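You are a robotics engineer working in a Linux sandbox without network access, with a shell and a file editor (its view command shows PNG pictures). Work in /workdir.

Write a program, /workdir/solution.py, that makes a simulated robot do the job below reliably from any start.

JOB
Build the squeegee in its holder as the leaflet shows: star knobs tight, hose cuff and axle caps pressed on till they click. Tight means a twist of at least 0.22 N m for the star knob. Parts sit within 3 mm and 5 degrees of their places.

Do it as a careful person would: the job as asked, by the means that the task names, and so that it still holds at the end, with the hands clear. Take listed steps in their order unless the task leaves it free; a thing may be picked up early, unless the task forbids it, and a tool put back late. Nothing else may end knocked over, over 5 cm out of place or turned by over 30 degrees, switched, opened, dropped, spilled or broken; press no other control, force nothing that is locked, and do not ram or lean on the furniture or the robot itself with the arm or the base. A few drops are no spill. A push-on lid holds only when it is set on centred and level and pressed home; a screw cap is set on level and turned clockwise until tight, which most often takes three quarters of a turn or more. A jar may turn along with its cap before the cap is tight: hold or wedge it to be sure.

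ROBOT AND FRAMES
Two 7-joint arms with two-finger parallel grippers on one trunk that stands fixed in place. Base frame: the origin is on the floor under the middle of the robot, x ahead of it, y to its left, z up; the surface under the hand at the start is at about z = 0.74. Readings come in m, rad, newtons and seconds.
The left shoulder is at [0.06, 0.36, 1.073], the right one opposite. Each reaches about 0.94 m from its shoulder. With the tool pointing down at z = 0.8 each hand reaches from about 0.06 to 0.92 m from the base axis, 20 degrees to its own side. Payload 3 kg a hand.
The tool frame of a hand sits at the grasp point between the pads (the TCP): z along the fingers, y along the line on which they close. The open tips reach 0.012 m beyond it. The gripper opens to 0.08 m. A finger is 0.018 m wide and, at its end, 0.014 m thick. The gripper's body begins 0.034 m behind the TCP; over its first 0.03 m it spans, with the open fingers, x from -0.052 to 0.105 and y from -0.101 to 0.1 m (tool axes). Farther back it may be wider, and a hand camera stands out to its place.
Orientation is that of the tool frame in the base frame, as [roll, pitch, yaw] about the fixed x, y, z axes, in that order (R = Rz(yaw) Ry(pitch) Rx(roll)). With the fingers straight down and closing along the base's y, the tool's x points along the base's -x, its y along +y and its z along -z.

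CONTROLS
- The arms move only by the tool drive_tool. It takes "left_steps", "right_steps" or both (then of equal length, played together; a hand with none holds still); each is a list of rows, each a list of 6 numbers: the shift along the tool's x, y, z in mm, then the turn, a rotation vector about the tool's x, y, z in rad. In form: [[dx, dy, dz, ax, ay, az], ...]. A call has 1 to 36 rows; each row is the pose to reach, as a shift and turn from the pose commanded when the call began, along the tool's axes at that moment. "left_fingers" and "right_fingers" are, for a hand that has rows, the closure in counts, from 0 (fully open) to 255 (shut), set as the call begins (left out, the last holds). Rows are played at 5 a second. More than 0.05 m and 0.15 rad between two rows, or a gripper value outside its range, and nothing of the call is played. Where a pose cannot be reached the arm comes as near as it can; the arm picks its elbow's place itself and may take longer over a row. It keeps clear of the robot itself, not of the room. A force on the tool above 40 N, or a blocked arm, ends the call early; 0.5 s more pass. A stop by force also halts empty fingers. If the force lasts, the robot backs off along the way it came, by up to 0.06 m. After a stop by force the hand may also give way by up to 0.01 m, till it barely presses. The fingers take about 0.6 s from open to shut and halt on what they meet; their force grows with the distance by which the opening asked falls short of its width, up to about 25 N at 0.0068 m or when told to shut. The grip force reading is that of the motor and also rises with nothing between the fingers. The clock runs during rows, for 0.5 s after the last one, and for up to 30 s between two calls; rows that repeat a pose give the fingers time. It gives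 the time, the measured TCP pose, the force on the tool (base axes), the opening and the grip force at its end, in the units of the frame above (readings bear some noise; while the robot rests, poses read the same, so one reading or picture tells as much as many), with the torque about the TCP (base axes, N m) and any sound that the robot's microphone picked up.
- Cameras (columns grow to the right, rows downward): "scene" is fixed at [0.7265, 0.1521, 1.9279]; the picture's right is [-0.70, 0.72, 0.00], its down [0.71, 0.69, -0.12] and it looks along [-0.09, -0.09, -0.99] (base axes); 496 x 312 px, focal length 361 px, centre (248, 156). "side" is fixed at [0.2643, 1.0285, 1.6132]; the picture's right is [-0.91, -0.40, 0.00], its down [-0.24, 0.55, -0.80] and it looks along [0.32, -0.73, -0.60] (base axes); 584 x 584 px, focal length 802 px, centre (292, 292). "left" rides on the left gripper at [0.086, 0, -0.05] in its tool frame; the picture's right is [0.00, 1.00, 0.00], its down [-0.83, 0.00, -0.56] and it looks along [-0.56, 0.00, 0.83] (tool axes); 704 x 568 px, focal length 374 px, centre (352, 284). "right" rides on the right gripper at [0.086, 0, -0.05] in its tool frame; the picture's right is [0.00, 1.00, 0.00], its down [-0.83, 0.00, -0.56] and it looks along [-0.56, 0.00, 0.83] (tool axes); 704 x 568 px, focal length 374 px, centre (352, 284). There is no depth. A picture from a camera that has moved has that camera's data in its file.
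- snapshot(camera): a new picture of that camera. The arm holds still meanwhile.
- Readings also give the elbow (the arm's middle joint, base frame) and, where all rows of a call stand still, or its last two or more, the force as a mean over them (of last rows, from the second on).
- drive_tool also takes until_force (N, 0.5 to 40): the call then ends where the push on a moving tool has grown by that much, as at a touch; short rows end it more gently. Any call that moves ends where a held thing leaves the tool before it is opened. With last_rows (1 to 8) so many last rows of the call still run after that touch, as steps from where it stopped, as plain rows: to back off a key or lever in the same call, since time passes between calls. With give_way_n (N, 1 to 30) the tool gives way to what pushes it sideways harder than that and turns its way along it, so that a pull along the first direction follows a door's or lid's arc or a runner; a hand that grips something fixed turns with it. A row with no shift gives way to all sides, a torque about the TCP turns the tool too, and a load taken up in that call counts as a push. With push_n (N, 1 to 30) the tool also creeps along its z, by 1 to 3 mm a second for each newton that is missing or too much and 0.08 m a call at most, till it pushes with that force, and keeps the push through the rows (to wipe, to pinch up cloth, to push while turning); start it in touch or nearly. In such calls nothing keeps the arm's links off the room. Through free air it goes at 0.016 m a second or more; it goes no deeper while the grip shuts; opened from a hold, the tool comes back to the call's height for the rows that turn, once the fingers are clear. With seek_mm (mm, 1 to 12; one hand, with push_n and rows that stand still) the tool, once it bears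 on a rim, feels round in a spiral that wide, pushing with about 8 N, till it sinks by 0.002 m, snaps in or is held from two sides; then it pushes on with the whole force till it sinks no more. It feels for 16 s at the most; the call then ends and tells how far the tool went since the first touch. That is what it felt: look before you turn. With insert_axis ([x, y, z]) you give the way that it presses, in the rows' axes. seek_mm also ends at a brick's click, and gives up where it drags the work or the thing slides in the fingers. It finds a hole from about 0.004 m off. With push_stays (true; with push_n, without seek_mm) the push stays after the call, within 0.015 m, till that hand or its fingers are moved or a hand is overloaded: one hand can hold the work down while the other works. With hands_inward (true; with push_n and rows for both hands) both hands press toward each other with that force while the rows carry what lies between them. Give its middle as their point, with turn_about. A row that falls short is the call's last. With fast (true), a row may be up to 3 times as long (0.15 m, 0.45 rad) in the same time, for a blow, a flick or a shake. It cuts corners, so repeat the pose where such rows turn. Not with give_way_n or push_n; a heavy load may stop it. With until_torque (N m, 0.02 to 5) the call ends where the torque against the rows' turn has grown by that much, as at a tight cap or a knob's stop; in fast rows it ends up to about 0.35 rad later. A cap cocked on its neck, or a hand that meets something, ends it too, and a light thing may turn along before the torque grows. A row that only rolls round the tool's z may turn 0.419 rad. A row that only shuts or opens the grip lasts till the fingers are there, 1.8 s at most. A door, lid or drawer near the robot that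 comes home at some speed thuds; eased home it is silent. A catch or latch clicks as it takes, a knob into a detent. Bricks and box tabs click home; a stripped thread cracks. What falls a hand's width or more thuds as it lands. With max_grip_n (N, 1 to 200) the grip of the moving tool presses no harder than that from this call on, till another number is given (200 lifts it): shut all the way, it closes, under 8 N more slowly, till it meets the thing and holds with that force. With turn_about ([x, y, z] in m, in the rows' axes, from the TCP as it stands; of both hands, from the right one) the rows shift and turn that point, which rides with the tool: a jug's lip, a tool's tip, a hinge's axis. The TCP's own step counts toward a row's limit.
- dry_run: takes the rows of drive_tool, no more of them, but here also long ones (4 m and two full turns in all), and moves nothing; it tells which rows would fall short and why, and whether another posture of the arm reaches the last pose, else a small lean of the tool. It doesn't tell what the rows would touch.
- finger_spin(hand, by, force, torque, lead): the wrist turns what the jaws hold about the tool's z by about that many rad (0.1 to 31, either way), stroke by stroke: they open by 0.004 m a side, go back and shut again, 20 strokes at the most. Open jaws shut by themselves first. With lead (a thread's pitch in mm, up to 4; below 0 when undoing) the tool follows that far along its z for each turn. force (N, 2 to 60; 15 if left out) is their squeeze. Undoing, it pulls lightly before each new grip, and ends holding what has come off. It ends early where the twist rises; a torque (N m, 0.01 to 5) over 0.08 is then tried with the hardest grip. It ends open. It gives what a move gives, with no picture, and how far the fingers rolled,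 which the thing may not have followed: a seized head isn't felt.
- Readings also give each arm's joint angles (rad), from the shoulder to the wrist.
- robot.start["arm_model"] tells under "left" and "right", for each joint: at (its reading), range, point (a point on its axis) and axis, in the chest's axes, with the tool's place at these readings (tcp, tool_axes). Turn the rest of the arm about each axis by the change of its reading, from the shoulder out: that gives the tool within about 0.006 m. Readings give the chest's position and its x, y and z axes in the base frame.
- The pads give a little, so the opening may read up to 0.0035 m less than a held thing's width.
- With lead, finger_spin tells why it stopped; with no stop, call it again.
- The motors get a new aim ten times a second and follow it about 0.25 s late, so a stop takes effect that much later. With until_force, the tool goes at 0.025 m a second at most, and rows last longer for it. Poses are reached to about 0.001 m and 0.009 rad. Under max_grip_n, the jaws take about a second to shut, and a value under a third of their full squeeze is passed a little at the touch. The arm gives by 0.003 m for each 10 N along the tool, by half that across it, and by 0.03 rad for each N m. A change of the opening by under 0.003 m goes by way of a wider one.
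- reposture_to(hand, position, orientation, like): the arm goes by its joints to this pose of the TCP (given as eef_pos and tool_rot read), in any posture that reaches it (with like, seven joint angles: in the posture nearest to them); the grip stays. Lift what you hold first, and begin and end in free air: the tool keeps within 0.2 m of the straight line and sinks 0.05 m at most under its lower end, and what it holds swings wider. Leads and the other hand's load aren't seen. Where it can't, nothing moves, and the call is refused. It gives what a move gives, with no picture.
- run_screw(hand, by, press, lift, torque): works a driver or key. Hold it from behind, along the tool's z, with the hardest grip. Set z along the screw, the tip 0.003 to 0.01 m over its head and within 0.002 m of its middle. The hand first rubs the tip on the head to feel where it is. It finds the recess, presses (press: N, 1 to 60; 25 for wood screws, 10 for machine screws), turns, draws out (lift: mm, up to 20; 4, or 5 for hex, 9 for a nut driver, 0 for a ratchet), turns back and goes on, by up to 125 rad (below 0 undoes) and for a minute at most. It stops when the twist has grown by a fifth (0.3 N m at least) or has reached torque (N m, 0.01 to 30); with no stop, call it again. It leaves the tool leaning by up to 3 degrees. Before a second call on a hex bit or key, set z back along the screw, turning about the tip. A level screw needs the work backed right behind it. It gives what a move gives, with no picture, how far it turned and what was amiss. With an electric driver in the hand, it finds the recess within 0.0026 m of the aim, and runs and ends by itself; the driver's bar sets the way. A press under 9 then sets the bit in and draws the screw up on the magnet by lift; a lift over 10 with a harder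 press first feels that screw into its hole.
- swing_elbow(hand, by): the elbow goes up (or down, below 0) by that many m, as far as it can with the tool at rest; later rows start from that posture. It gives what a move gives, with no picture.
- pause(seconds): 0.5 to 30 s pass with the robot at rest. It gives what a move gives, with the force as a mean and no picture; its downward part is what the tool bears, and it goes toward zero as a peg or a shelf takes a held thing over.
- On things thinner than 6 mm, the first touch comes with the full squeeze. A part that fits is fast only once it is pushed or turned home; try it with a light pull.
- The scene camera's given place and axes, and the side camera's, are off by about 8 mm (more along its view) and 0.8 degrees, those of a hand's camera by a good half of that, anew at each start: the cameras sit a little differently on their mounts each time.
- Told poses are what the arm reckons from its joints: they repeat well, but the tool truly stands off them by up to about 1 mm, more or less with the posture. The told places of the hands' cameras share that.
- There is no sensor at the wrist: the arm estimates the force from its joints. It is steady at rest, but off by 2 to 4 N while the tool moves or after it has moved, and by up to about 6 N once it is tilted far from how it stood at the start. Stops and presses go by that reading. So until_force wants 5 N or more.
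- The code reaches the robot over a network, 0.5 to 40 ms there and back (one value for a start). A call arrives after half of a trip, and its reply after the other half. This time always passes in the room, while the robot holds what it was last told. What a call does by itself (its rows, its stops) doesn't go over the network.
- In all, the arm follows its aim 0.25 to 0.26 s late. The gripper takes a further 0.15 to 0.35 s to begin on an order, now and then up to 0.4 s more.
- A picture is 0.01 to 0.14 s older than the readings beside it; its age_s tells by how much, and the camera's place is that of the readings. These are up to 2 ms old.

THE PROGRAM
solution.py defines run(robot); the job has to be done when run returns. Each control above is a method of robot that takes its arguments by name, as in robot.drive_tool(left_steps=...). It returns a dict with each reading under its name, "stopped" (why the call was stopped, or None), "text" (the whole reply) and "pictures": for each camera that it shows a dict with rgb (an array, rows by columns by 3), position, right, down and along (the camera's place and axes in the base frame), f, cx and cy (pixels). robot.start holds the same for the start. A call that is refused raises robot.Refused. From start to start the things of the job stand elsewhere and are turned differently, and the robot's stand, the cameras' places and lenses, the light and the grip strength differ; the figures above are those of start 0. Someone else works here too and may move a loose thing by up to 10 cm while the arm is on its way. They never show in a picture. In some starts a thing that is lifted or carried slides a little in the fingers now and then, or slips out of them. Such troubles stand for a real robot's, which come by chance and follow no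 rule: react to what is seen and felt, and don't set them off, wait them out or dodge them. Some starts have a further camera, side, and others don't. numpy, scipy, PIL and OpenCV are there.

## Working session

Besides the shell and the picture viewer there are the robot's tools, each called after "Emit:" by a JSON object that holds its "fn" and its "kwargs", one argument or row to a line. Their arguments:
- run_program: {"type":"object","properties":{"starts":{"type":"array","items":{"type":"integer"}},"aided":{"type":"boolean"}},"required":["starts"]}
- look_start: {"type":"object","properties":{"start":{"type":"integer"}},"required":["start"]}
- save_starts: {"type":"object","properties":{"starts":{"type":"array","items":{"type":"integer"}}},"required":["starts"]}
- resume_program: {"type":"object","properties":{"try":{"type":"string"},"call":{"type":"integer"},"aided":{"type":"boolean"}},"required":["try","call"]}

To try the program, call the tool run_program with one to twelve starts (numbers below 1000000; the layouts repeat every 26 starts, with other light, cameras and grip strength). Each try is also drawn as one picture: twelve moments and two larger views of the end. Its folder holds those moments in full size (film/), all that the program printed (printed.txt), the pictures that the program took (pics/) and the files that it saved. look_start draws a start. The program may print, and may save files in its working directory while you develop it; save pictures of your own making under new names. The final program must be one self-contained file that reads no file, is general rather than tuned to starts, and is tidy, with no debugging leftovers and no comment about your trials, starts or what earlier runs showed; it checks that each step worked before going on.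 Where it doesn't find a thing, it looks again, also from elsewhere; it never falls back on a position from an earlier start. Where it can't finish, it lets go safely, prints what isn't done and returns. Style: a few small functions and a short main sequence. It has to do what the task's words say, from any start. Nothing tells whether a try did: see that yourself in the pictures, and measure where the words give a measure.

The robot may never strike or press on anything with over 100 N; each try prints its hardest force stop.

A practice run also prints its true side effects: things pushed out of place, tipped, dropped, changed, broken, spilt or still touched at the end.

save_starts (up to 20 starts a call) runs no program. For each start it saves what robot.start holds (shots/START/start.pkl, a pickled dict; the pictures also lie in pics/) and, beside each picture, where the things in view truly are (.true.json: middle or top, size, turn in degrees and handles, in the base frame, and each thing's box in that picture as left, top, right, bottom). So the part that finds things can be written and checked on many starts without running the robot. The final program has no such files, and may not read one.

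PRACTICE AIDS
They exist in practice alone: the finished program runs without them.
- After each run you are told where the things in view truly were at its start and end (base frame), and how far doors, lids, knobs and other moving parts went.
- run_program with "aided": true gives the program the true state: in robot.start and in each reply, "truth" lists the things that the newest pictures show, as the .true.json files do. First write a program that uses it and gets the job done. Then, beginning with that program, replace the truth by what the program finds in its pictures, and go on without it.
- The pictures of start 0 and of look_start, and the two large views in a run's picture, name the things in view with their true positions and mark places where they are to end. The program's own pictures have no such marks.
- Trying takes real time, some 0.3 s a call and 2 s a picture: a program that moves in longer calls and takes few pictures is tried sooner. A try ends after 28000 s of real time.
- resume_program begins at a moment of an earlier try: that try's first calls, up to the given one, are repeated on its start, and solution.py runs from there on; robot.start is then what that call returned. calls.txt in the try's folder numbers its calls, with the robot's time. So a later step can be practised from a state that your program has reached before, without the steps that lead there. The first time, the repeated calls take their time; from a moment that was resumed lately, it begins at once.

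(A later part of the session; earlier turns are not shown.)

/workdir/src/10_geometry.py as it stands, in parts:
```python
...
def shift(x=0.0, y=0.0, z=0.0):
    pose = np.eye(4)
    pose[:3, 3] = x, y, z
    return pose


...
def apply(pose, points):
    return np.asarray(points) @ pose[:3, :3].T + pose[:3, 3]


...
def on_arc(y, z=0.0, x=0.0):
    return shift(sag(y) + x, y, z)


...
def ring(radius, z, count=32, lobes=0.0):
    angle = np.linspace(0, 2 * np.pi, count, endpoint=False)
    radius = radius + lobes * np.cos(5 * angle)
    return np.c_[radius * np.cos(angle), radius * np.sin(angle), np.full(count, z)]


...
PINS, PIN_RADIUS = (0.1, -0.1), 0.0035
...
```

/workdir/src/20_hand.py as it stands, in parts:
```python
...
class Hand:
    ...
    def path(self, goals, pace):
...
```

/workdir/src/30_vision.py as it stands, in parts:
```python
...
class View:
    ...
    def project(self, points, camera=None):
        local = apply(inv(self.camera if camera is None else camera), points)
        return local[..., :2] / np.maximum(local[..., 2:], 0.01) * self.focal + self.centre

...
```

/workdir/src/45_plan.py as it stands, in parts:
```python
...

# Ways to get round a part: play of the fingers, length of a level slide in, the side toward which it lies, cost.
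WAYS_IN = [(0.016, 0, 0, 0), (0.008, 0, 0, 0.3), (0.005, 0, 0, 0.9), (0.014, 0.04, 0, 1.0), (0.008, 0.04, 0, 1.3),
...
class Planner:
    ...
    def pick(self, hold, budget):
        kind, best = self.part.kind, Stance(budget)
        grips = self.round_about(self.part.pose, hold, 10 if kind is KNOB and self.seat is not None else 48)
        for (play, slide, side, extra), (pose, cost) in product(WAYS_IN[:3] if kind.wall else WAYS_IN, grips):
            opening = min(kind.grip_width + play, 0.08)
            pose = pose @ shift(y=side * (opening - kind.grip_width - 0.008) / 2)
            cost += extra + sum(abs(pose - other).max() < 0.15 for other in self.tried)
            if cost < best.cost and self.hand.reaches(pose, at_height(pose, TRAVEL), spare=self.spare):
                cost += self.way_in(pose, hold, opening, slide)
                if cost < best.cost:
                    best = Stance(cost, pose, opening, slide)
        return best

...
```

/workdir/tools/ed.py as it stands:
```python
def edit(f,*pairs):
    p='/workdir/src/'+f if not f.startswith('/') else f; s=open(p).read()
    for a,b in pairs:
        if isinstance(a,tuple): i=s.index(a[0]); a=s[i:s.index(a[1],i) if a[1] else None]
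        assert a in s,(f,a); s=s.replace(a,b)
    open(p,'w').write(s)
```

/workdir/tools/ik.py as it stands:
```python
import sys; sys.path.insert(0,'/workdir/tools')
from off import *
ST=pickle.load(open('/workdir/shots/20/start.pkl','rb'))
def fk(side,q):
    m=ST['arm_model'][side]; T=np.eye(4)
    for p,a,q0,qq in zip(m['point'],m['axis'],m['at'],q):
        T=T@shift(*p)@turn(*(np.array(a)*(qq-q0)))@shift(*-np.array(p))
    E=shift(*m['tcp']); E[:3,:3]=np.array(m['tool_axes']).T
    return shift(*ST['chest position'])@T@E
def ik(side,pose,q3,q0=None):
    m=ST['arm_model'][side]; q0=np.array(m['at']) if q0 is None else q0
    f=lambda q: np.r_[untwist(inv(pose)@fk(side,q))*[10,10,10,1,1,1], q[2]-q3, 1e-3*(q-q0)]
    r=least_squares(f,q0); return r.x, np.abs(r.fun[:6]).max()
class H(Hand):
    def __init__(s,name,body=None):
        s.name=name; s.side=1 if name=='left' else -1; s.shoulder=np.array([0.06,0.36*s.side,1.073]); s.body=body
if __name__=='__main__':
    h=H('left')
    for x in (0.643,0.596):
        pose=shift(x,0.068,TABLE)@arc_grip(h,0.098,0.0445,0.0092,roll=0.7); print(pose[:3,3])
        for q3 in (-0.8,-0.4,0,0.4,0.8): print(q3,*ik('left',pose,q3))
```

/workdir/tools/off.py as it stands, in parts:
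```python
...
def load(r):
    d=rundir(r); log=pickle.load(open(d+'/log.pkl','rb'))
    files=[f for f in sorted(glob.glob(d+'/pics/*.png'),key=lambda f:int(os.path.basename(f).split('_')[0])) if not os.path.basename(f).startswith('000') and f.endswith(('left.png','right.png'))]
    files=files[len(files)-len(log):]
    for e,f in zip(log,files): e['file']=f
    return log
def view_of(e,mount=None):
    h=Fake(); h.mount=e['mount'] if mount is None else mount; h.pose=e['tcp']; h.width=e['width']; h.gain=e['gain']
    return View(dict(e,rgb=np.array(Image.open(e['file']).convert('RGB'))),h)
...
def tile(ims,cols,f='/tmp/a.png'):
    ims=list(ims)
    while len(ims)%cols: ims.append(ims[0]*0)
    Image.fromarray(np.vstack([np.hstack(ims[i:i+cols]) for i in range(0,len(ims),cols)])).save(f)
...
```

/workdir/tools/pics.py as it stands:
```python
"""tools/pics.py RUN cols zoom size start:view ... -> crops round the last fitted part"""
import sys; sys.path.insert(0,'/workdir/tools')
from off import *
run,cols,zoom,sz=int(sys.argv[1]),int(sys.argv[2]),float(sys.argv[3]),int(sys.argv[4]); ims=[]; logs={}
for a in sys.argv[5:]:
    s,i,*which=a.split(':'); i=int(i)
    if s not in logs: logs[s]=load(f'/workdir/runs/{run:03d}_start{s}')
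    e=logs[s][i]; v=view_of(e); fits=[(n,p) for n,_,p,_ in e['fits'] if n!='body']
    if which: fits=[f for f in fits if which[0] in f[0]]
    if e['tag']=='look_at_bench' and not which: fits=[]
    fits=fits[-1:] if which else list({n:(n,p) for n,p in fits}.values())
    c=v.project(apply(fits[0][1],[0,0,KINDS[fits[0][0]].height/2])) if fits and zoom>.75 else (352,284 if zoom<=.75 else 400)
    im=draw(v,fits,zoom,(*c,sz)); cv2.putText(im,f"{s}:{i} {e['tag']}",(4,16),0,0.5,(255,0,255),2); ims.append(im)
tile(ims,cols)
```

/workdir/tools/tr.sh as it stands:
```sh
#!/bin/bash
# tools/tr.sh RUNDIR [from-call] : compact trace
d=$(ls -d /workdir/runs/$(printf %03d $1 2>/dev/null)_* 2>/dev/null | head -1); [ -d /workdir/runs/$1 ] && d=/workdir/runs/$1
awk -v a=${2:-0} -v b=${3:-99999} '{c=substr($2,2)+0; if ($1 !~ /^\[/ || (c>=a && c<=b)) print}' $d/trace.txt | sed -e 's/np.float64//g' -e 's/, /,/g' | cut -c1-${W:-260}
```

View /tmp/b.png

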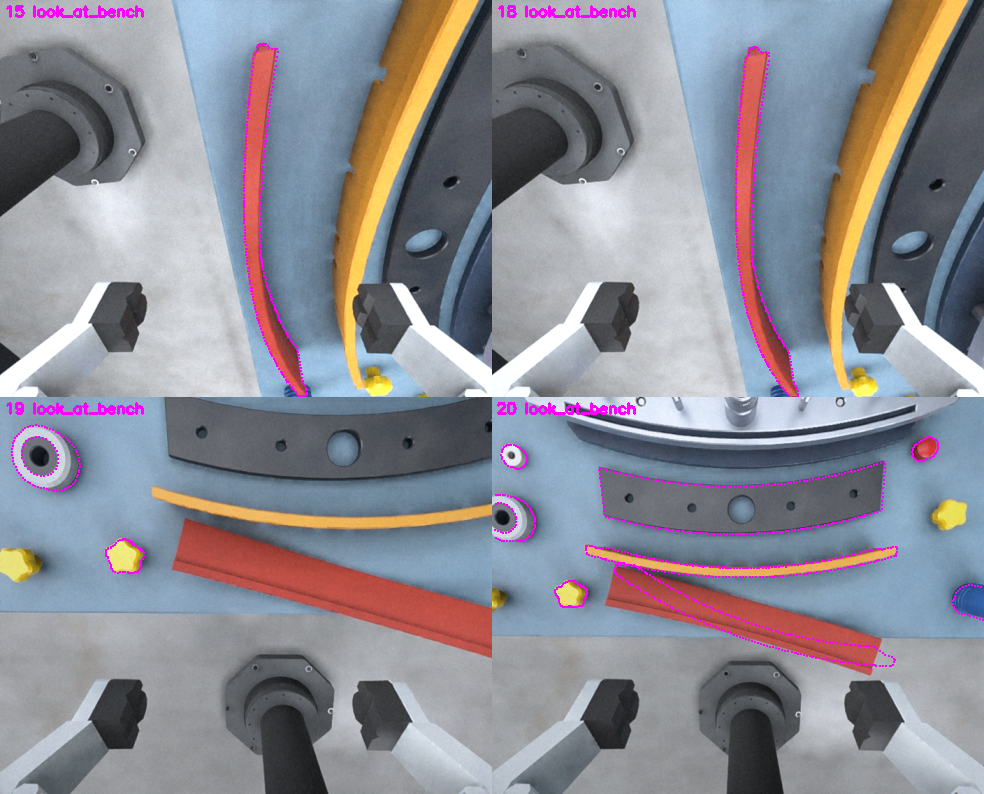

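View /tmp/a.png

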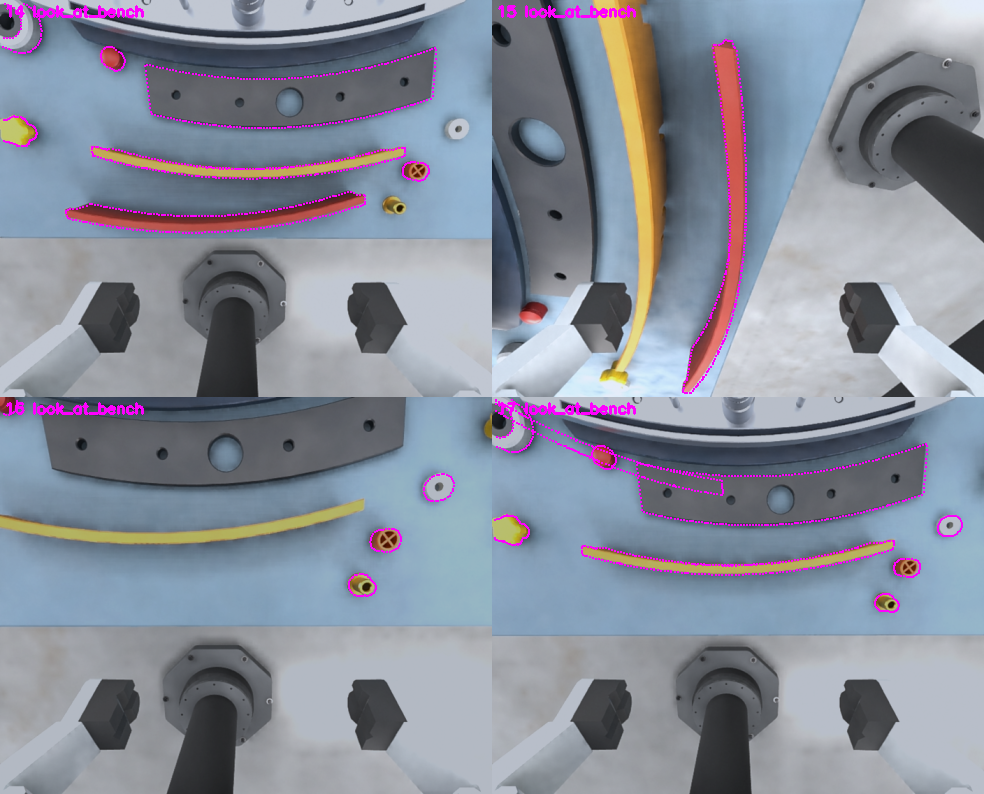

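```bash
cd /workdir
for s in 43 50 39; do grep -h "ONBODY is_seated bumper" runs/024_start$s/trace.txt | cut -c1-120; done; grep -h "ONBODY is_seated bumper" runs/024_start{28,33,44,48,55}/trace.txt | cut -c1-120; python3 tools/pics.py 24 4 1.2 240 43:112:wheel 50:107:wheel 39:111:wheel 37:16 37:17 37:18 40:15 40:18;  W=250 tools/tr.sh 024_start37 33 78 | grep -v "trim\|approach"
```

```text
[1219 c614 v109 1587] ONBODY is_seated bumper wheel 0.66 [-2.2, -0.7, 0.2, 21.8, -17.9, -41.8]
[1258 c634 v112 1669] ONBODY is_seated bumper wheel 0.21 [-1.7, -1.0, 0.6, -21.0, -14.6, 23.9]
[1322 c664 v116 1785] ONBODY is_seated bumper wheel 0.24 [-0.8, -1.0, 0.4, -25.0, 0.5, -32.2]
[1401 c693 v120 2000] ONBODY is_seated bumper wheel 0.1 [-1.0, -0.9, -4.6, -2.5, -4.5, 156.8]
[1461 c721 v124 2091] ONBODY is_seated bumper wheel 0.25 [-0.1, -0.5, 1.0, -19.2, -4.5, 26.0]
[1106 c581 v107 1531] ONBODY is_seated bumper wheel 0.24 [-0.3, 0.3, 0.2, -14.2, -7.3, -12.6]
[1167 c609 v111 1634] ONBODY is_seated bumper wheel 0.24 [-0.0, -0.1, 0.4, -13.6, -5.1, 11.8]
[1264 c650 v116 1903] ONBODY is_seated bumper wheel 0.7 [-0.8, -1.6, 0.0, 7.7, -10.8, -37.7]
[1293 c668 v119 1942] ONBODY is_seated bumper wheel 0.33 [-1.3, -0.7, 0.6, 1.3, -15.0, 36.7]
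[1163 c595 v108 1526] ONBODY is_seated bumper wheel 0.37 [-1.6, -0.5, 0.3, -9.8, -4.3, -11.6]
[1213 c617 v111 1612] ONBODY is_seated bumper wheel 0.23 [-1.5, -0.5, 1.9, 6.2, -13.3, 26.7]
[1268 c645 v115 1695] ONBODY is_seated bumper wheel 0.63 [-1.3, -1.2, 0.5, 4.9, -13.9, -7.2]
[1126 c594 v107 1505] ONBODY is_seated bumper wheel 0.51 [-0.3, -0.6, 0.7, -13.9, -3.7, 29.4]
[1166 c615 v110 1566] ONBODY is_seated bumper wheel 0.55 [0.1, -0.5, 0.0, -10.4, -14.3, -29.1]
[1273 c633 v107 1686] ONBODY is_seated bumper wheel 0.47 [0.4, -0.9, 0.2, 8.5, -11.8, 22.7]
[1304 c651 v110 1732] ONBODY is_seated bumper wheel 0.61 [-0.7, -0.6, -0.3, -15.6, -15.7, 7.1]
[1268 c616 v109 1680] ONBODY is_seated bumper wheel 0.52 [-1.3, -0.0, -0.1, -15.0, -3.2, -31.2]
[1301 c633 v112 1724] ONBODY is_seated bumper wheel 0.59 [-0.9, -0.4, -0.5, -8.3, -27.0, -43.6]
[1158 c614 v114 1586] ONBODY is_seated bumper wheel 0.65 [-1.4, -2.6, 0.3, 14.4, -24.3, 15.2]
[1189 c632 v117 1624] ONBODY is_seated bumper wheel 0.38 [-0.5, 0.0, -0.4, -4.6, -18.0, 45.2]
[1124 c582 v105 1467] ONBODY is_seated bumper wheel 0.54 [-0.1, -0.6, -0.8, 8.7, -18.3, 12.1]
[1155 c600 v108 1502] ONBODY is_seated bumper wheel 0.7 [-0.7, -0.5, -1.0, -5.1, -11.2, -2.3]
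[81 c33 v13 138] LOOSE 17 [('knob',893,-307,0.73),('washer',815,-178,0.89),('cuff',603,-412,0.81),('grid',633,-465,0.79),('wheel',751,-420,0.77),('knob',737,-330,0.7),('bush',580,-246,0.68),('cap',595,-361,0.68),('washer',667,-181,0.81),('washer',768
[81 c33 v13 138] STEP 0 clear_body
[81 c33 v13 138] MARK before 0 clear_body 33
[81 c33 v13 152] PLAN thick washer out [0.8378 0.2624] inf
[81 c33 v13 152] PLAN star knob out [0.8131 0.3163] 0.11 left lean 0.10 put 0.0 0 0
[93 c34 v13 159] l travel>go 11 w>0.0500  p [0.8122,0.316,0.8059] miss [-0.6,-0.4,-0.5,3.4,-1.1,1.3] F [0.9,-0.5,1.7] T [0.14,0.14,0.23] w 0.05 0.1 
[95 c37 v14 171] PLAN star knob out [0.8133 0.3165] 0.11 left lean 0.10 put 0.0 0 0
[99 c39 v14 174] GRASP star knob cost 0.01 play 16 slide 0
[101 c40 v14 175] l grasp>feel 7  {'until_force': 6} p [0.813,0.3158,0.7616] miss [0.0,-0.8,0.2,3.7,-0.2,3.0] F [1.3,0.8,1.4] T [0.04,0.07,0.09] w 0.05 0.0 
[103 c41 v14 177] l take>grip 1 w>0.0000 {'max_grip_n': 200} p [0.813,0.3159,0.7616] miss [0.0,-0.7,0.2,3.7,-0.2,3.0] F [0.9,0.7,1.1] T [0.05,0.02,0.08] w 0.034 36.1 
[106 c42 v14 181] l carry>go 17   p [0.6837,0.5597,0.7693] miss [-0.2,-0.2,-0.0,3.5,0.9,-1.4] F [0.4,1.5,-0.1] T [-0.08,0.24,-0.04] w 0.034 35.9 
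[108 c43 v14 184] l set_out>feel 5  {'until_force': 6} p [0.6839,0.5598,0.7615] miss [-0.0,-0.1,-0.3,3.5,0.9,0.6] F [2.6,1.6,0.9] T [-0.15,0.28,0.16] w 0.034 36.3 
[109 c44 v14 185] l let_go>grip 1 w>0.0420 {'max_grip_n': 200} p [0.6839,0.5598,0.7616] miss [-0.0,-0.1,-0.2,3.5,0.9,0.6] F [2.2,1.6,1.3] T [-0.14,0.24,0.15] w 0.0418 0.0 
[110 c45 v14 186] l let_go>go 4   p [0.6837,0.5595,0.8122] miss [-0.2,-0.4,0.4,3.5,0.9,0.6] F [0.1,1.0,-1.0] T [-0.07,-0.01,0.03] w 0.0418 0.1 
[110 c45 v14 204] PLAN thick washer out [0.8377 0.2625] 2.93 left lean 0.70 put 0.0 0 0
[121 c46 v14 211] l travel>go 26 w>0.0800  p [0.747,0.407,0.9296] miss [-0.2,-0.4,-0.4,-2.0,0.6,-0.6] F [-0.7,1.0,-0.6] T [0.04,0.03,0.06] w 0.0799 0.2 
[126 c47 v14 216] l travel>go 23   p [0.7969,0.2876,0.8019] miss [0.2,-0.4,-0.1,-0.6,1.1,0.6] F [0.7,1.8,0.3] T [-0.01,0.04,0.03] w 0.0799 0.1 
[132 c51 v15 224] l travel>go 9 w>0.0800  p [0.7777,0.3228,0.8014] miss [0.0,-0.4,-0.6,-0.6,1.1,0.6] F [0.9,1.7,0.3] T [0.12,-0.02,0.16] w 0.0799 0.0 
[134 c54 v16 230] PLAN thick washer out [0.8379 0.263 ] 2.93 left lean 0.70 put 0.0 0 0
[140 c55 v16 234] l travel>go 10 w>0.0800  p [0.7966,0.2881,0.7668] miss [-0.4,-0.7,-0.2,1.2,2.0,0.3] F [1.8,0.0,1.5] T [0.18,0.18,-0.01] w 0.0799 0.2 
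[142 c57 v16 236] GRASP thick washer cost 2.23 play 56 slide 0.04
[143 c58 v16 237] l grasp>feel 4  {'until_force': 6} p [0.7971,0.2884,0.7568] miss [0.1,-0.4,-0.2,1.2,2.0,0.3] F [0.2,1.4,0.8] T [0.03,0.08,0.12] w 0.0799 0.0 
[146 c59 v16 239] l grasp>feel 12  {'until_force': 6} p [0.8154,0.253,0.7564] miss [-0.4,-0.4,-0.6,1.2,2.0,0.3] F [-0.5,1.6,-1.3] T [-0.19,0.0,0.17] w 0.0799 0.0 
[147 c60 v16 240] l take>grip 1 w>0.0000 {'max_grip_n': 200} p [0.8085,0.2555,0.7583] miss [-7.3,2.1,1.3,-24.5,26.2,-6.2] F [2.3,1.7,-0.1] T [-0.02,0.13,0.01] w 0.0473 2.2 stops so far: 1,the hardest at 40 N | stopped in row 1 (left hand): the force 
[150 c61 v16 244] l grasp>feel 11  {'until_force': 15} p [0.7967,0.2864,0.7593] miss [-0.3,-2.4,0.0,10.5,-11.4,2.0] F [0.8,-0.3,1.0] T [0.25,0.09,0.17] w 0.0475 0.1 stops so far: 1,the hardest at 40 N
[150 c61 v16 244] PRINT Setback: the fingers missed the thick washer.
[151 c62 v16 245] l let_go>grip 1 w>0.0555 {'max_grip_n': 200} p [0.7967,0.2863,0.7593] miss [-0.3,-2.5,0.0,10.5,-11.4,2.0] F [0.3,0.1,1.3] T [0.23,0.06,0.18] w 0.0556 0.0 stops so far: 1,the hardest at 40 N
[152 c63 v16 246] l let_go>go 4   p [0.7964,0.2861,0.8087] miss [-0.6,-2.7,-0.6,10.5,-11.4,2.0] F [0.0,0.4,0.5] T [0.14,-0.01,0.21] w 0.0556 0.1 stops so far: 1,the hardest at 40 N
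[158 c64 v16 250] l travel>go 25 w>0.0800  p [0.7853,0.2735,0.9356] miss [0.1,-0.2,0.1,-0.5,-0.3,0.9] F [1.1,-0.9,0.4] T [0.26,0.21,0.12] w 0.0799 0.0 stops so far: 1,the hardest at 40 N
[163 c65 v16 254] l travel>go 23   p [0.775,0.2621,0.941] miss [-0.1,-0.4,0.6,1.5,1.0,0.6] F [0.7,2.0,-0.6] T [0.13,0.27,-0.12] w 0.0799 0.1 stops so far: 1,the hardest at 40 N
[163 c66 v17 278] PLAN thick washer out [0.8379 0.263 ] inf
[163 c66 v17 280] PLAN thick washer out [0.8002 0.2644] 1.81 left lean 0.50 put 0.0 0 0
[177 c67 v17 288] l travel>go 11 w>0.0380  p [0.7615,0.28,0.8024] miss [-0.4,-0.4,0.6,-0.9,1.5,2.1] F [1.1,2.9,0.2] T [0.0,0.12,0.01] w 0.0378 0.0 stops so far: 1,the hardest at 40 N
[179 c70 v18 299] PLAN thick washer out [0.8008 0.2646] 2.21 left lean 0.40 put 0.0 0 0
[185 c71 v18 302] l travel>go 10 w>0.0800  p [0.7534,0.2585,0.7666] miss [-0.1,-0.2,0.2,-3.0,1.3,-5.0] F [0.0,2.3,-0.9] T [-0.06,0.06,0.07] w 0.0799 0.0 stops so far: 1,the hardest at 40 N
[187 c73 v18 304] GRASP thick washer cost 1.81 play 56 slide 0.04
[188 c74 v18 307] l grasp>feel 4  {'until_force': 6} p [0.7533,0.2587,0.7636] miss [-0.2,-0.0,7.2,-2.3,3.1,4.0] F [-0.7,2.2,2.0] T [-0.1,0.14,0.03] w 0.0799 0.6 stops so far: 1,the hardest at 40 N | stopped in row 3 (left hand): the force on the tool
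[189 c75 v18 309] l grasp>feel 3  {'until_force': 15} p [0.7532,0.2589,0.764] miss [-0.3,0.2,-0.6,3.5,-4.8,-5.4] F [-0.5,2.8,1.2] T [-0.1,0.04,0.03] w 0.0799 0.1 stops so far: 1,the hardest at 40 N
[189 c75 v18 309] PRINT Setback: the fingers struck something by the thick washer.
[190 c76 v18 311] l let_go>grip 1 w>0.0879 {'max_grip_n': 200} p [0.7533,0.2589,0.764] miss [-0.2,0.2,-0.6,3.5,-4.8,-5.4] F [-0.5,3.1,1.2] T [-0.14,0.06,0.0] w 0.0799 0.0 stops so far: 1,the hardest at 40 N
[191 c77 v18 313] l let_go>go 4   p [0.7538,0.2587,0.8143] miss [0.3,-0.0,-0.3,3.5,-4.8,-3.4] F [-0.6,2.0,0.1] T [0.13,-0.01,0.08] w 0.0799 0.0 stops so far: 1,the hardest at 40 N
[194 c78 v18 314] l travel>go 11 w>0.0800  p [0.7377,0.2639,0.9403] miss [0.1,-0.5,-0.1,4.2,-3.0,-2.2] F [0.7,0.7,-1.8] T [0.14,0.03,0.05] w 0.0799 0.0 stops so far: 1,the hardest at 40 N
```

View /tmp/a.png

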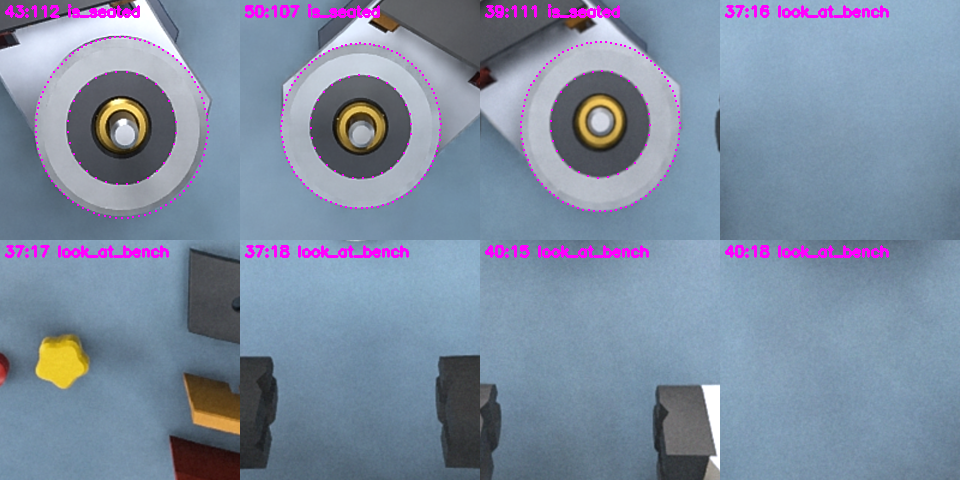

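```bash
cd /workdir && cat tools/plans.py tools/map.py; ls runs/024_start*/layout.pkl | wc -l; ls dev/layout_*.pkl | wc -l; cat tools/surv.py
```

```text
"""plans every round part of every layout offline"""
import sys,time; sys.path.insert(0,'/workdir/tools')
from surv import *
def job_of(L):
    job=Job.__new__(Job); job.built=[]; job.tried=[]; f=f'/workdir/dev/layout_{L}.pkl'
    if os.path.exists(f):
        bodies,loose,job.leaflet=pickle.load(open(f,'rb')); job.loose=[Part(KINDS[n],p,s) for n,p,s in loose]
    else:
        T=truth(L); c=[t for t in T if t['name']=='clamp cover'][0]['centre']
        bodies=[shift(.8546 if c[0]>.75 else .8046,round(c[1]/.05)*.05,TABLE+PLATE)]*2; job.leaflet=[]
        job.loose=[Part(KINDS[t['name']],shift(*t['centre'][:2],TABLE)@turn(z=np.radians(t.get('yaw') or 0))) for t in T if KINDS[t['name']] in ROUND]
    job.hands=[H(n,b) for n,b in zip(('left','right'),bodies)]
    return job
def name(job,part):
    rel=np.round((inv(job.hands[0].body)@part.pose)[:2,3]*1000).astype(int); rel[0]-=sag(rel[1]/1000)*1000 if abs(rel[1])<300 else 0
    return f"{part.kind.name.split()[-1]}{rel.tolist()}"
def tell(job,part,p):
    if p.cost==np.inf: return name(job,part)+' inf'
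    aside=(inv(p.pick.pose)@part.pose)[1,3]*1000
    return f"{name(job,part)} {p.cost:.1f} l{np.arccos(-p.hold[2,2]):.2f} o{(p.pick.opening-part.kind.grip_width)*1000:.0f} s{p.pick.slide} a{aside:.0f} pk{p.pick.cost:.1f} put{p.put.cost:.1f}"
OUT=[]
def fake_set_out(job,part,plan=None):
    plan=plan or plan_carry(job,job.hands,part); OUT.append('SO '+tell(job,part,plan) if plan.cost>1 else 'so')
    if plan.cost==np.inf: job.loose.remove(part); return
    part.pose=plan.put.pose@inv(plan.hold)
make_room.__globals__['set_out']=fake_set_out
if __name__=='__main__':
  for L in map(int,sys.argv[1:]):
    job=job_of(L); t0=time.time(); OUT.clear(); clear_body(job); OUT.append(f'[{time.time()-t0:.0f}s]')
    for step,kind,seat in STEPS:
        if kind in ROUND and any(p.kind is kind for p in job.loose):
            try: part,plan=choose(job,kind,seat)
            except Exception as e: OUT.append(f'{kind.name} {type(e).__name__}'); job.built.append(Part(kind,seat)); continue
            if plan.cost>1.5: OUT.append(tell(job,part,plan))
            if part in job.loose: job.loose.remove(part)
        job.built.append(Part(kind,seat))
    print(L,f'{time.time()-t0:.0f}s',' | '.join(OUT),flush=True)
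"""plan views round hard parts: map.py L:kind:x:y ..."""
import sys; sys.path.insert(0,'/workdir/tools')
from d1 import *
COL={WASHER:(200,200,200),KNOB:(230,200,40),GRID:(240,120,0),SEAL:(0,170,80),CUFF:(30,90,220),BUSH:(120,100,40),WHEEL:(255,255,255),CAP:(220,30,30)}
ims=[]
for a in sys.argv[1:]:
    L,kn,x,y=a.split(':'); job=job_of(int(L)); kind=[k for k in ROUND if kn in k.name][0]; p=near(job,kind,(int(x),int(y))); c=p.pose[:2,3]; S=1400; N=330
    im=np.full((N,N,3),(135,163,188),np.uint8)
    px=lambda P:np.round(np.c_[N/2-(P[:,1]-c[1])*S,N/2-(P[:,0]-c[0])*S]).astype(np.int32)
    for pc in job.leaflet: cv2.fillConvexPoly(im,cv2.convexHull(px(pc)),(255,220,255))
    b=job.hands[0].body
    for pc in slab(0.186, 38.6, 0.1985, 27, -52, -46): cv2.fillConvexPoly(im,cv2.convexHull(px(apply(b,pc))),(60,60,60))
    for q in job.loose:
        cv2.circle(im,tuple(px(q.pose[None,:3,3])[0].tolist()),int(q.kind.radius*S),COL[q.kind],-1)
    m=np.zeros((N,N),np.uint8)
    for pc in slab(0.21, 30.5, 0.223, 17, -16, 0): cv2.fillConvexPoly(m,cv2.convexHull(px(apply(b,pc))),1)
    cv2.drawContours(im,cv2.findContours(m,0,1)[0],-1,(0,0,0),1)
    for pc in POST_PIECES: cv2.fillConvexPoly(im,cv2.convexHull(px(apply(b,pc))),(0,0,0))
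    ds=[]
    for h in job.hands:
        d=h.shoulder[:2]-c; ds.append(np.hypot(*d))
        if ds[-1]<.9: cv2.line(im,(N//2,N//2),tuple(px((c+d/ds[-1]*.06)[None])[0].tolist()),(255,0,255),1)
    cv2.putText(im,f"L{L} {kn} d={min(ds):.3f}",(4,16),0,0.5,(0,0,0),2); im[-1]=0; im[:,-1]=0; ims.append(im)
tile(ims,4)
12
24
"""replays the survey's scans of runs offline and compares with the truth"""
import sys; sys.path.insert(0,'/workdir/tools')
from ik import *
def truth(layout):
    things={}
    for f in glob.glob(f'/workdir/shots/{layout}/pics/*.true.json'):
        for x in json.load(open(f))['things']: things[(x['name'],*np.round(x['centre'][:2],3))]=x
    return list(things.values())
def replay(d):
    log=load(d); job=Job.__new__(Job); job.loose=[]; job.built=[]; job.leaflet=[]; job.tried=[]; job.hands=[H('left'),H('right')]; views=[]
    for e in log:
        if e['tag']!='look_at_bench': continue
        h=job.hands[e['cam']=='right']; h.body=e['body']; v=view_of(e); v.hide(BODY_PIECES,h.body); job.notice(v,ROUND); views.append(v)
        job.leaflet+=leaflet_pieces(v,h.body)
        if len(views)==(4 if int(os.path.basename(d)[:3])<=20 else 6): break
    return job,views
COUNT={WASHER:4,KNOB:4,GRID:1,SEAL:1,CUFF:1,BUSH:2,WHEEL:2,CAP:2}
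if __name__=='__main__':
    for d in sys.argv[1:]:
        layout=int(d.split('start')[1])%26; job,views=replay(os.path.abspath(d)); out=[]; errs=[]
        for t in truth(layout):
            k=KINDS[t['name']]
            if k in ARCS: continue
            e=min([np.hypot(*(p.pose[:2,3]-t['centre'][:2])) for p in job.loose if p.kind is k],default=1)
            if e>0.006:
                sc=[round(float(measure(v,k,shift(*t['centre'][:2],TABLE)).score),2) for v in views]
                out.append((k.name.split()[-1],t['centre'][:2],sc))
            else: errs.append(e)
        cnt={k.name.split()[-1]:sum(p.kind is k for p in job.loose)-n for k,n in COUNT.items()}
        print(layout,len(job.loose),{k:v for k,v in cnt.items() if v},out,'err %.1f'%(max(errs)*1000),'min',sorted((round(float(p.score),2),p.kind.name.split()[-1]) for p in job.loose)[:2])
        pickle.dump(([h.body for h in job.hands],[(p.kind.name,p.pose,p.score) for p in job.loose],job.leaflet),open(f'/workdir/dev/layout_{layout}.pkl','wb'))
```

```bash
cd /workdir && python3 - <<'E'
import sys; sys.path.insert(0,'tools')
from ed import edit
edit('45_plan.py',
(("# Ways to get round a part","DROPS ="),'''# Ways to get round a part: play of the fingers, length of a level slide in, cost.
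WAYS_IN = [(0.016, 0, 0), (0.008, 0, 0.3), (0.005, 0, 0.9), (0.014, 0.04, 1.0), (0.008, 0.04, 1.3), (0.005, 0.04, 1.9)]
'''),
("for (play, slide, side, extra), (pose, cost) in","for (play, slide, extra), (pose, cost) in"),
('''            opening = min(kind.grip_width + play, 0.08)
            pose = pose @ shift(y=side * (opening - kind.grip_width - 0.008) / 2)
''','''            opening = kind.grip_width + play
'''))
E
(timeout 560 python3 tools/plans.py 0 1 2 3 4 5 6 7 8 9 10 11 12 > /tmp/p1.txt 2>&1 &) ; timeout 560 python3 tools/plans.py 13 14 15 16 17 18 19 20 21 22 23 24 25 > /tmp/p2.txt 2>&1; sleep 20; cat /tmp/p1.txt /tmp/p2.txt | cut -c1-420
```

```text
0 2s [1s]
1 2s [1s]
2 12s [2s] | so | washer[-39, -224] 1.5 l0.50 o14 s0.04 a0 pk1.0 put0.0 | wheel[6, 245] 2.4 l0.40 o8 s0.04 a0 pk1.8 put0.2
3 7s SO bush[56, -250] 4.3 l0.68 o16 s0 a0 pk1.6 put0.0 | SO cap[25, 209] inf | [6s] | axle cap AttributeError
4 2s [1s] | star knob AttributeError
5 1s [0s] | star knob AttributeError
6 3s [1s]
7 4s SO knob[37, -254] 1.1 l0.70 o16 s0 a-0 pk0.4 put0.0 | [2s] | grid[-20, -219] 1.9 l0.80 o14 s0.04 a-0 pk1.1 put0.0
8 6s SO cap[59, -176] inf | SO washer[-11, 212] 2.4 l0.90 o14 s0.04 a0 pk1.5 put0.0 | SO seal[76, 190] inf | [6s] | axle cap AttributeError
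9 2s [1s]
10 1s [1s]
11 10s so | SO washer[-5, 212] inf | [9s] | thick washer AttributeError
12 2s [1s] | knob[-146, -247] 1.5 l0.50 o16 s0 a0 pk0.0 put1.0
13 2s [1s]
14 6s SO cap[-2, -210] 3.7 l0.76 o14 s0.04 a0 pk1.5 put0.0 | [5s]
15 2s [1s]
16 2s SO cap[41, 245] 1.3 l0.90 o16 s0 a0 pk0.4 put0.0 | [2s]
17 3s SO wheel[70, 137] 2.4 l0.24 o16 s0 a-0 pk0.0 put0.0 | [2s]
18 3s [1s] | cap[32, -242] 2.3 l0.90 o14 s0.04 a0 pk1.4 put0.0
19 2s [1s]
20 2s [1s]
21 1s [1s]
22 3s [1s] | washer[-6, 221] 2.0 l0.80 o14 s0.04 a-0 pk1.2 put0.0
23 1s [1s] | star knob AttributeError | knob[-13, 233] 1.9 l0.40 o14 s0.04 a-0 pk1.3 put0.1
24 2s [1s] | knob[-36, -438] 1.9 l0.70 o16 s0 a-0 pk0.2 put1.0 | so
25 6s SO knob[50, -86] inf | [4s] | washer[-36, -221] 1.7 l0.50 o14 s0.04 a-0 pk1.2 put0.0 | star knob AttributeError
```

```bash
cd /workdir && cat tools/d1.py tools/ik.py | head -70; python3 tools/map.py 3:cap:25:209 3:bush:56:-250 8:cap:59:-176 8:seal:76:190 11:washer:-5:212 25:knob:50:-86 14:cap:-2:-210 17:wheel:70:137
```

```text
import sys; sys.path.insert(0,'/workdir/tools')
from plans import *
def upto(L,kind,n=0):
    job=job_of(L); i=[i for i,s in enumerate(STEPS) if s[1] is kind][n]
    job.built=[Part(k,s) for _,k,s in STEPS[:i]]; done={k for _,k,_ in STEPS[:i]}-{kind}; job.loose=[p for p in job.loose if p.kind not in done]
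    return job,STEPS[i][2]
def near(job,kind,rel):
    b=job.hands[0].body; q=apply(b,[rel[0]/1000+sag(rel[1]/1000),rel[1]/1000,0]); return min([p for p in job.loose if p.kind is kind],key=lambda p:np.hypot(*(p.pose[:2,3]-q[:2])))
if __name__=='__main__':
  for L,kind,rel in ((3,BUSH,(56,-250)),(3,CAP,(25,209)),(6,WASHER,(29,-252)),(8,WASHER,(-11,212)),(8,SEAL,(76,190)),(8,CAP,(59,-176)),(24,WHEEL,(65,311)),(25,KNOB,(50,-86))):
    job,seat=upto(L,kind); p=near(job,kind,rel); print('L',L,kind.name,p.pose[:2,3],'body',job.hands[0].body[:2,3])
    for h in job.hands:
        d=np.hypot(*(p.pose[:2,3]-h.shoulder[:2]))
        if d>.9: continue
        pl=Planner(job,h,p); print('  ',h.name,'d %.3f'%d,[(round(float(l),1),len(g),round(1000*min([pl.relief.rise(apply(q,hand_points(kind.grip_width+.005)),1) for q,_ in g],default=1))) for l in LEANS if (g:=grips(h,kind,p.pose,l,YAWS))])
  for L,kind,n in ((4,SEAL,0),(24,KNOB,2),(24,KNOB,3)):
    job,seat=upto(L,kind,n); p=[p for p in job.loose if p.kind is kind][0]; print('L',L,kind.name,'body',job.hands[0].body[:2,3],seat[:3,3])
    for h in job.hands:
        pl=Planner(job,h,p); print('  ',h.name,'d %.3f'%np.hypot(*((h.body@seat)[:2,3]-h.shoulder[:2])),[(round(float(l),1),len(g),round(1000*min([pl.relief.rise(apply(q,hand_points(kind.grip_width+.006)),1) for q,_ in g],default=1))) for l in LEANS if (g:=grips(h,kind,h.body@seat,l,YAWS))])
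import sys; sys.path.insert(0,'/workdir/tools')
from off import *
ST=pickle.load(open('/workdir/shots/20/start.pkl','rb'))
def fk(side,q):
    m=ST['arm_model'][side]; T=np.eye(4)
    for p,a,q0,qq in zip(m['point'],m['axis'],m['at'],q):
        T=T@shift(*p)@turn(*(np.array(a)*(qq-q0)))@shift(*-np.array(p))
    E=shift(*m['tcp']); E[:3,:3]=np.array(m['tool_axes']).T
    return shift(*ST['chest position'])@T@E
def ik(side,pose,q3,q0=None):
    m=ST['arm_model'][side]; q0=np.array(m['at']) if q0 is None else q0
    f=lambda q: np.r_[untwist(inv(pose)@fk(side,q))*[10,10,10,1,1,1], q[2]-q3, 1e-3*(q-q0)]
    r=least_squares(f,q0); return r.x, np.abs(r.fun[:6]).max()
class H(Hand):
    def __init__(s,name,body=None):
        s.name=name; s.side=1 if name=='left' else -1; s.shoulder=np.array([0.06,0.36*s.side,1.073]); s.body=body
if __name__=='__main__':
    h=H('left')
    for x in (0.643,0.596):
        pose=shift(x,0.068,TABLE)@arc_grip(h,0.098,0.0445,0.0092,roll=0.7); print(pose[:3,3])
        for q3 in (-0.8,-0.4,0,0.4,0.8): print(q3,*ik('left',pose,q3))
```

View /tmp/a.png

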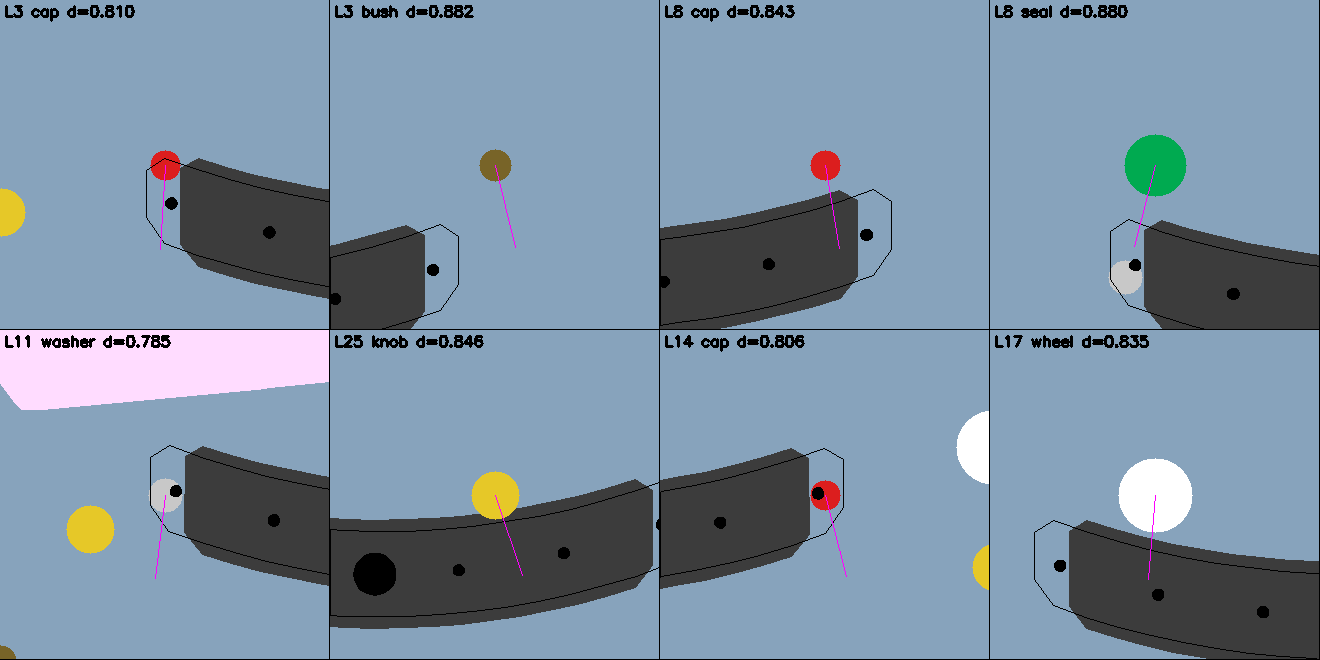

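```bash
cd /workdir && cat tools/explore.py
```

```text
"""random search of grips for hard parts with a voxel distance field"""
import sys; sys.path.insert(0,'/workdir/tools')
from d1 import *
from scipy.ndimage import distance_transform_edt as edt
RES=0.001
def field(job,part,others):
    c=part.pose[:2,3]; lo=np.r_[c-0.14,TABLE]; N=(280,280,130); occ=np.zeros(N,bool); b=job.hands[0].body
    pcs=[apply(b,p) for p in BODY_PIECES]+([apply(q.pose,p) for q in job.loose if q is not part for p in q.kind.pieces] if others else [])
    for pc in pcs:
        m=np.zeros(N[:2],np.uint8); cv2.fillConvexPoly(m,cv2.convexHull(np.round((pc[:,1::-1]-lo[1::-1])/RES).astype(np.int32)),1)
        z0,z1=(int(round((f(pc[:,2])-TABLE)/RES)) for f in (min,max)); occ[:,:,max(z0,0):z1+1]|=m[:,:,None]>0
    return lo,edt(~occ).astype(np.float32)
def reach(h,R,p,lim):
    z=R[:,:,2]; span=h.shoulder-(p-0.207*z); along=(span*z).sum(1); across=np.linalg.norm(span-along[:,None]*z,axis=1)-0.088
    return np.hypot(along,across)
TOP={WASHER:.0078,KNOB:.0245,GRID:.0175,SEAL:.0078,BUSH:.0195,WHEEL:.016,CAP:.0124,CUFF:.05}
def search(job,part,F,cls,n=60000,lim=.716,depth=.0035,seed=0):
    rng=np.random.default_rng(seed); lo,D=F; k=part.kind; h=min(job.hands,key=lambda h:np.hypot(*(h.shoulder[:2]-part.pose[:2,3])))
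    w=k.grip_width; face=h.bearing(part.pose[:3,3])-h.side*np.pi; best=(-9,None)
    lows=np.array([-np.pi,-.54 if 'n' in cls else 0,-.5*('r' in cls),-.009+.001,0.004,-1.*('o' in cls),0]); highs=np.array([np.pi,.95,.5*('r' in cls),.009-.001,.011,1.*('o' in cls),1.*('o' in cls)])
    X=rng.uniform(lows,highs,(n,7))
    for it in range(5):
        R=(Rotation.from_euler('xyz',np.c_[X[:,2],X[:,1],X[:,0]+face]).as_matrix())@DOWN[:3,:3]
        op=w+.005+X[:,6]*(.08-w-.005); off=X[:,5]*(op-w-.005)/2
        c=part.pose[:3,3]+[0,0,TOP[k]-depth]; tip=X[:,4]-abs(np.sin(X[:,2]))*(w/2)
        p=c-np.einsum('nij,nj->ni',R,np.c_[X[:,3],off,tip])
        wall=k.wall*np.sign(X[:,5]+rng.normal(size=len(X))*1e-9*('o' not in cls))
        p=p+R[:,:,1]*wall[:,None]*[1,1,0]
        L=reach(h,R,p,lim); rel=(h.side*(X[:,0]-h.side*np.pi)+3.52)%(2*np.pi)-3.52
        sv=np.einsum("ni,nij->nj",h.shoulder-p,R); rel=(h.side*np.arctan2(sv[:,1],sv[:,0])+3.6)%(2*np.pi)-3.6; ok=(L<lim)&(rel<2.0); sc=np.full(len(X),-50.)
        for i in np.where(ok)[0]:
            P=hand_points(round(float(op[i]),3))@R[i].T+p[i]; zmin=P[:,2].min()-TABLE
            if zmin<0.0015: sc[i]=-20+zmin*1000; continue
            I=np.round((P-lo)/RES).astype(int); m=(I>=0).all(1)&(I<D.shape).all(1); d=D[tuple(I[m].T)]
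            sc[i]=min(d.min(),8) if d.min()>0 else -(d==0).sum()*.02
        o=np.argsort(-sc)[:30]
        if sc[o[0]]>best[0]: i=o[0]; best=(sc[i],dict(yaw=X[i,0],lean=X[i,1],roll=X[i,2],qx=X[i,3]*1e3,qz=X[i,4]*1e3,op=op[i]*1e3,off=off[i]*1e3,L=L[i]))
        X=np.clip(np.repeat(X[o],100,0)+rng.normal(size=(3000,7))*(highs-lows)*np.array([.2,1,1,1,1,1,1])*.12*.6**it,lows,highs)
    return best
CASES='2:washer:-39:-224 3:bush:56:-250 3:cap:25:209 6:washer:29:-252 7:knob:37:-254 7:grid:-20:-219 8:washer:-11:212 8:seal:76:190 8:cap:59:-176 11:washer:-5:212 14:washer:16:265 14:cap:-2:-210 16:cap:41:245 17:wheel:70:137 18:cap:32:-242 25:knob:50:-86'.split()
if __name__=='__main__':
  for a in CASES[int(sys.argv[1])::2]:
    L,kn,x,y=a.split(':'); job=job_of(int(L)); kind=[k for k in ROUND if kn in k.name][0]; p=near(job,kind,(int(x),int(y))); F=field(job,p,False); out=[]
    for cls in ('','n','nr','no','nro'):
        s,d=search(job,p,F,cls,n=25000); out.append(f"{cls}:{s:.1f}")
        if d and (s>=3 or cls=='nro'): out.append(' '.join(f'{k}={v:.2f}' if k in('yaw','lean','roll') else f'{k}={v:.3f}' if k=='L' else f'{k}={v:.0f}' for k,v in d.items())); break
    print(a,*out,flush=True)
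```

```bash
cd /workdir && python3 tools/off.py runs/024_start40 2 0.7 16 19 22 25; ls runs/024_start40/ runs/024_start40/film; cat runs/024_start40/printed.txt | tail -5 | cut -c1-600
```

```text
runs/024_start40/:
calls.txt
film
film.png
layout.pkl
log.pkl
pics
printed.txt
solution.py
state_1058.pkl
state_1160.pkl
state_1260.pkl
state_165.pkl
state_197.pkl
state_246.pkl
state_315.pkl
state_323.pkl
state_33.pkl
state_331.pkl
state_339.pkl
state_411.pkl
state_485.pkl
state_557.pkl
state_631.pkl
state_696.pkl
state_771.pkl
state_851.pkl
state_92.pkl
state_925.pkl
state_990.pkl
trace.txt

runs/024_start40/film:
00_0s.png
01_56s.png
02_148s.png
03_255s.png
04_398s.png
05_772s.png
06_956s.png
07_1309s.png
08_1617s.png
09_1994s.png
10_2730s.png
11_2931s.png
The squeegee is built.
real s 3141 cpu 403
```

View /tmp/a.png

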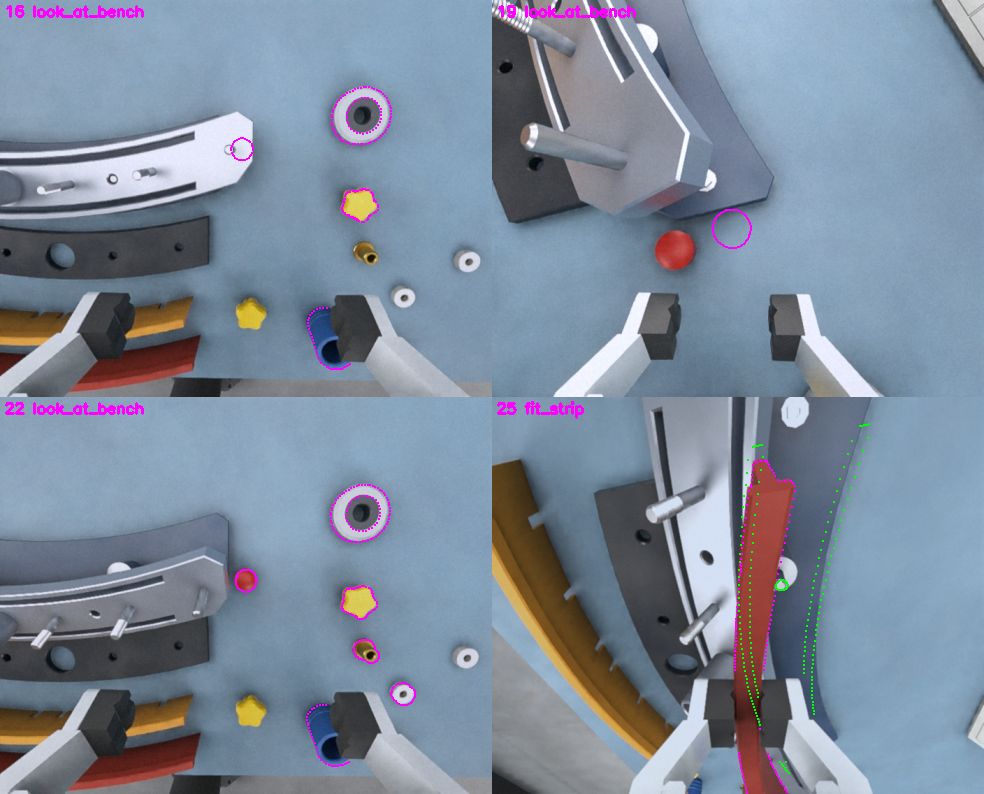

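```bash
cd /workdir
cat > /tmp/h.py <<'E'
import sys; sys.path.insert(0,'/workdir/tools')
from off import *
log=load('/workdir/runs/024_start40'); ims=[]
for i in (19,20,25,23):
    e=log[i]; v=view_of(e); b=e['body']; im=np.clip(v.rgb,0,255).astype(np.uint8)
    for y in PINS:
        for r,z,c in ((.012,-.016,(255,0,255)),(.012,-.046,(0,255,0)),(.003,0,(255,0,0))):
            for q in v.project(apply(b@on_arc(y),ring(r,z,24))).round().astype(int): cv2.circle(im,tuple(q.tolist()),1,c,-1)
    ims.append(cv2.resize(im,None,fx=.9,fy=.9))
tile(ims,2)
E
python3 /tmp/h.py
```

```text
(no output)
```

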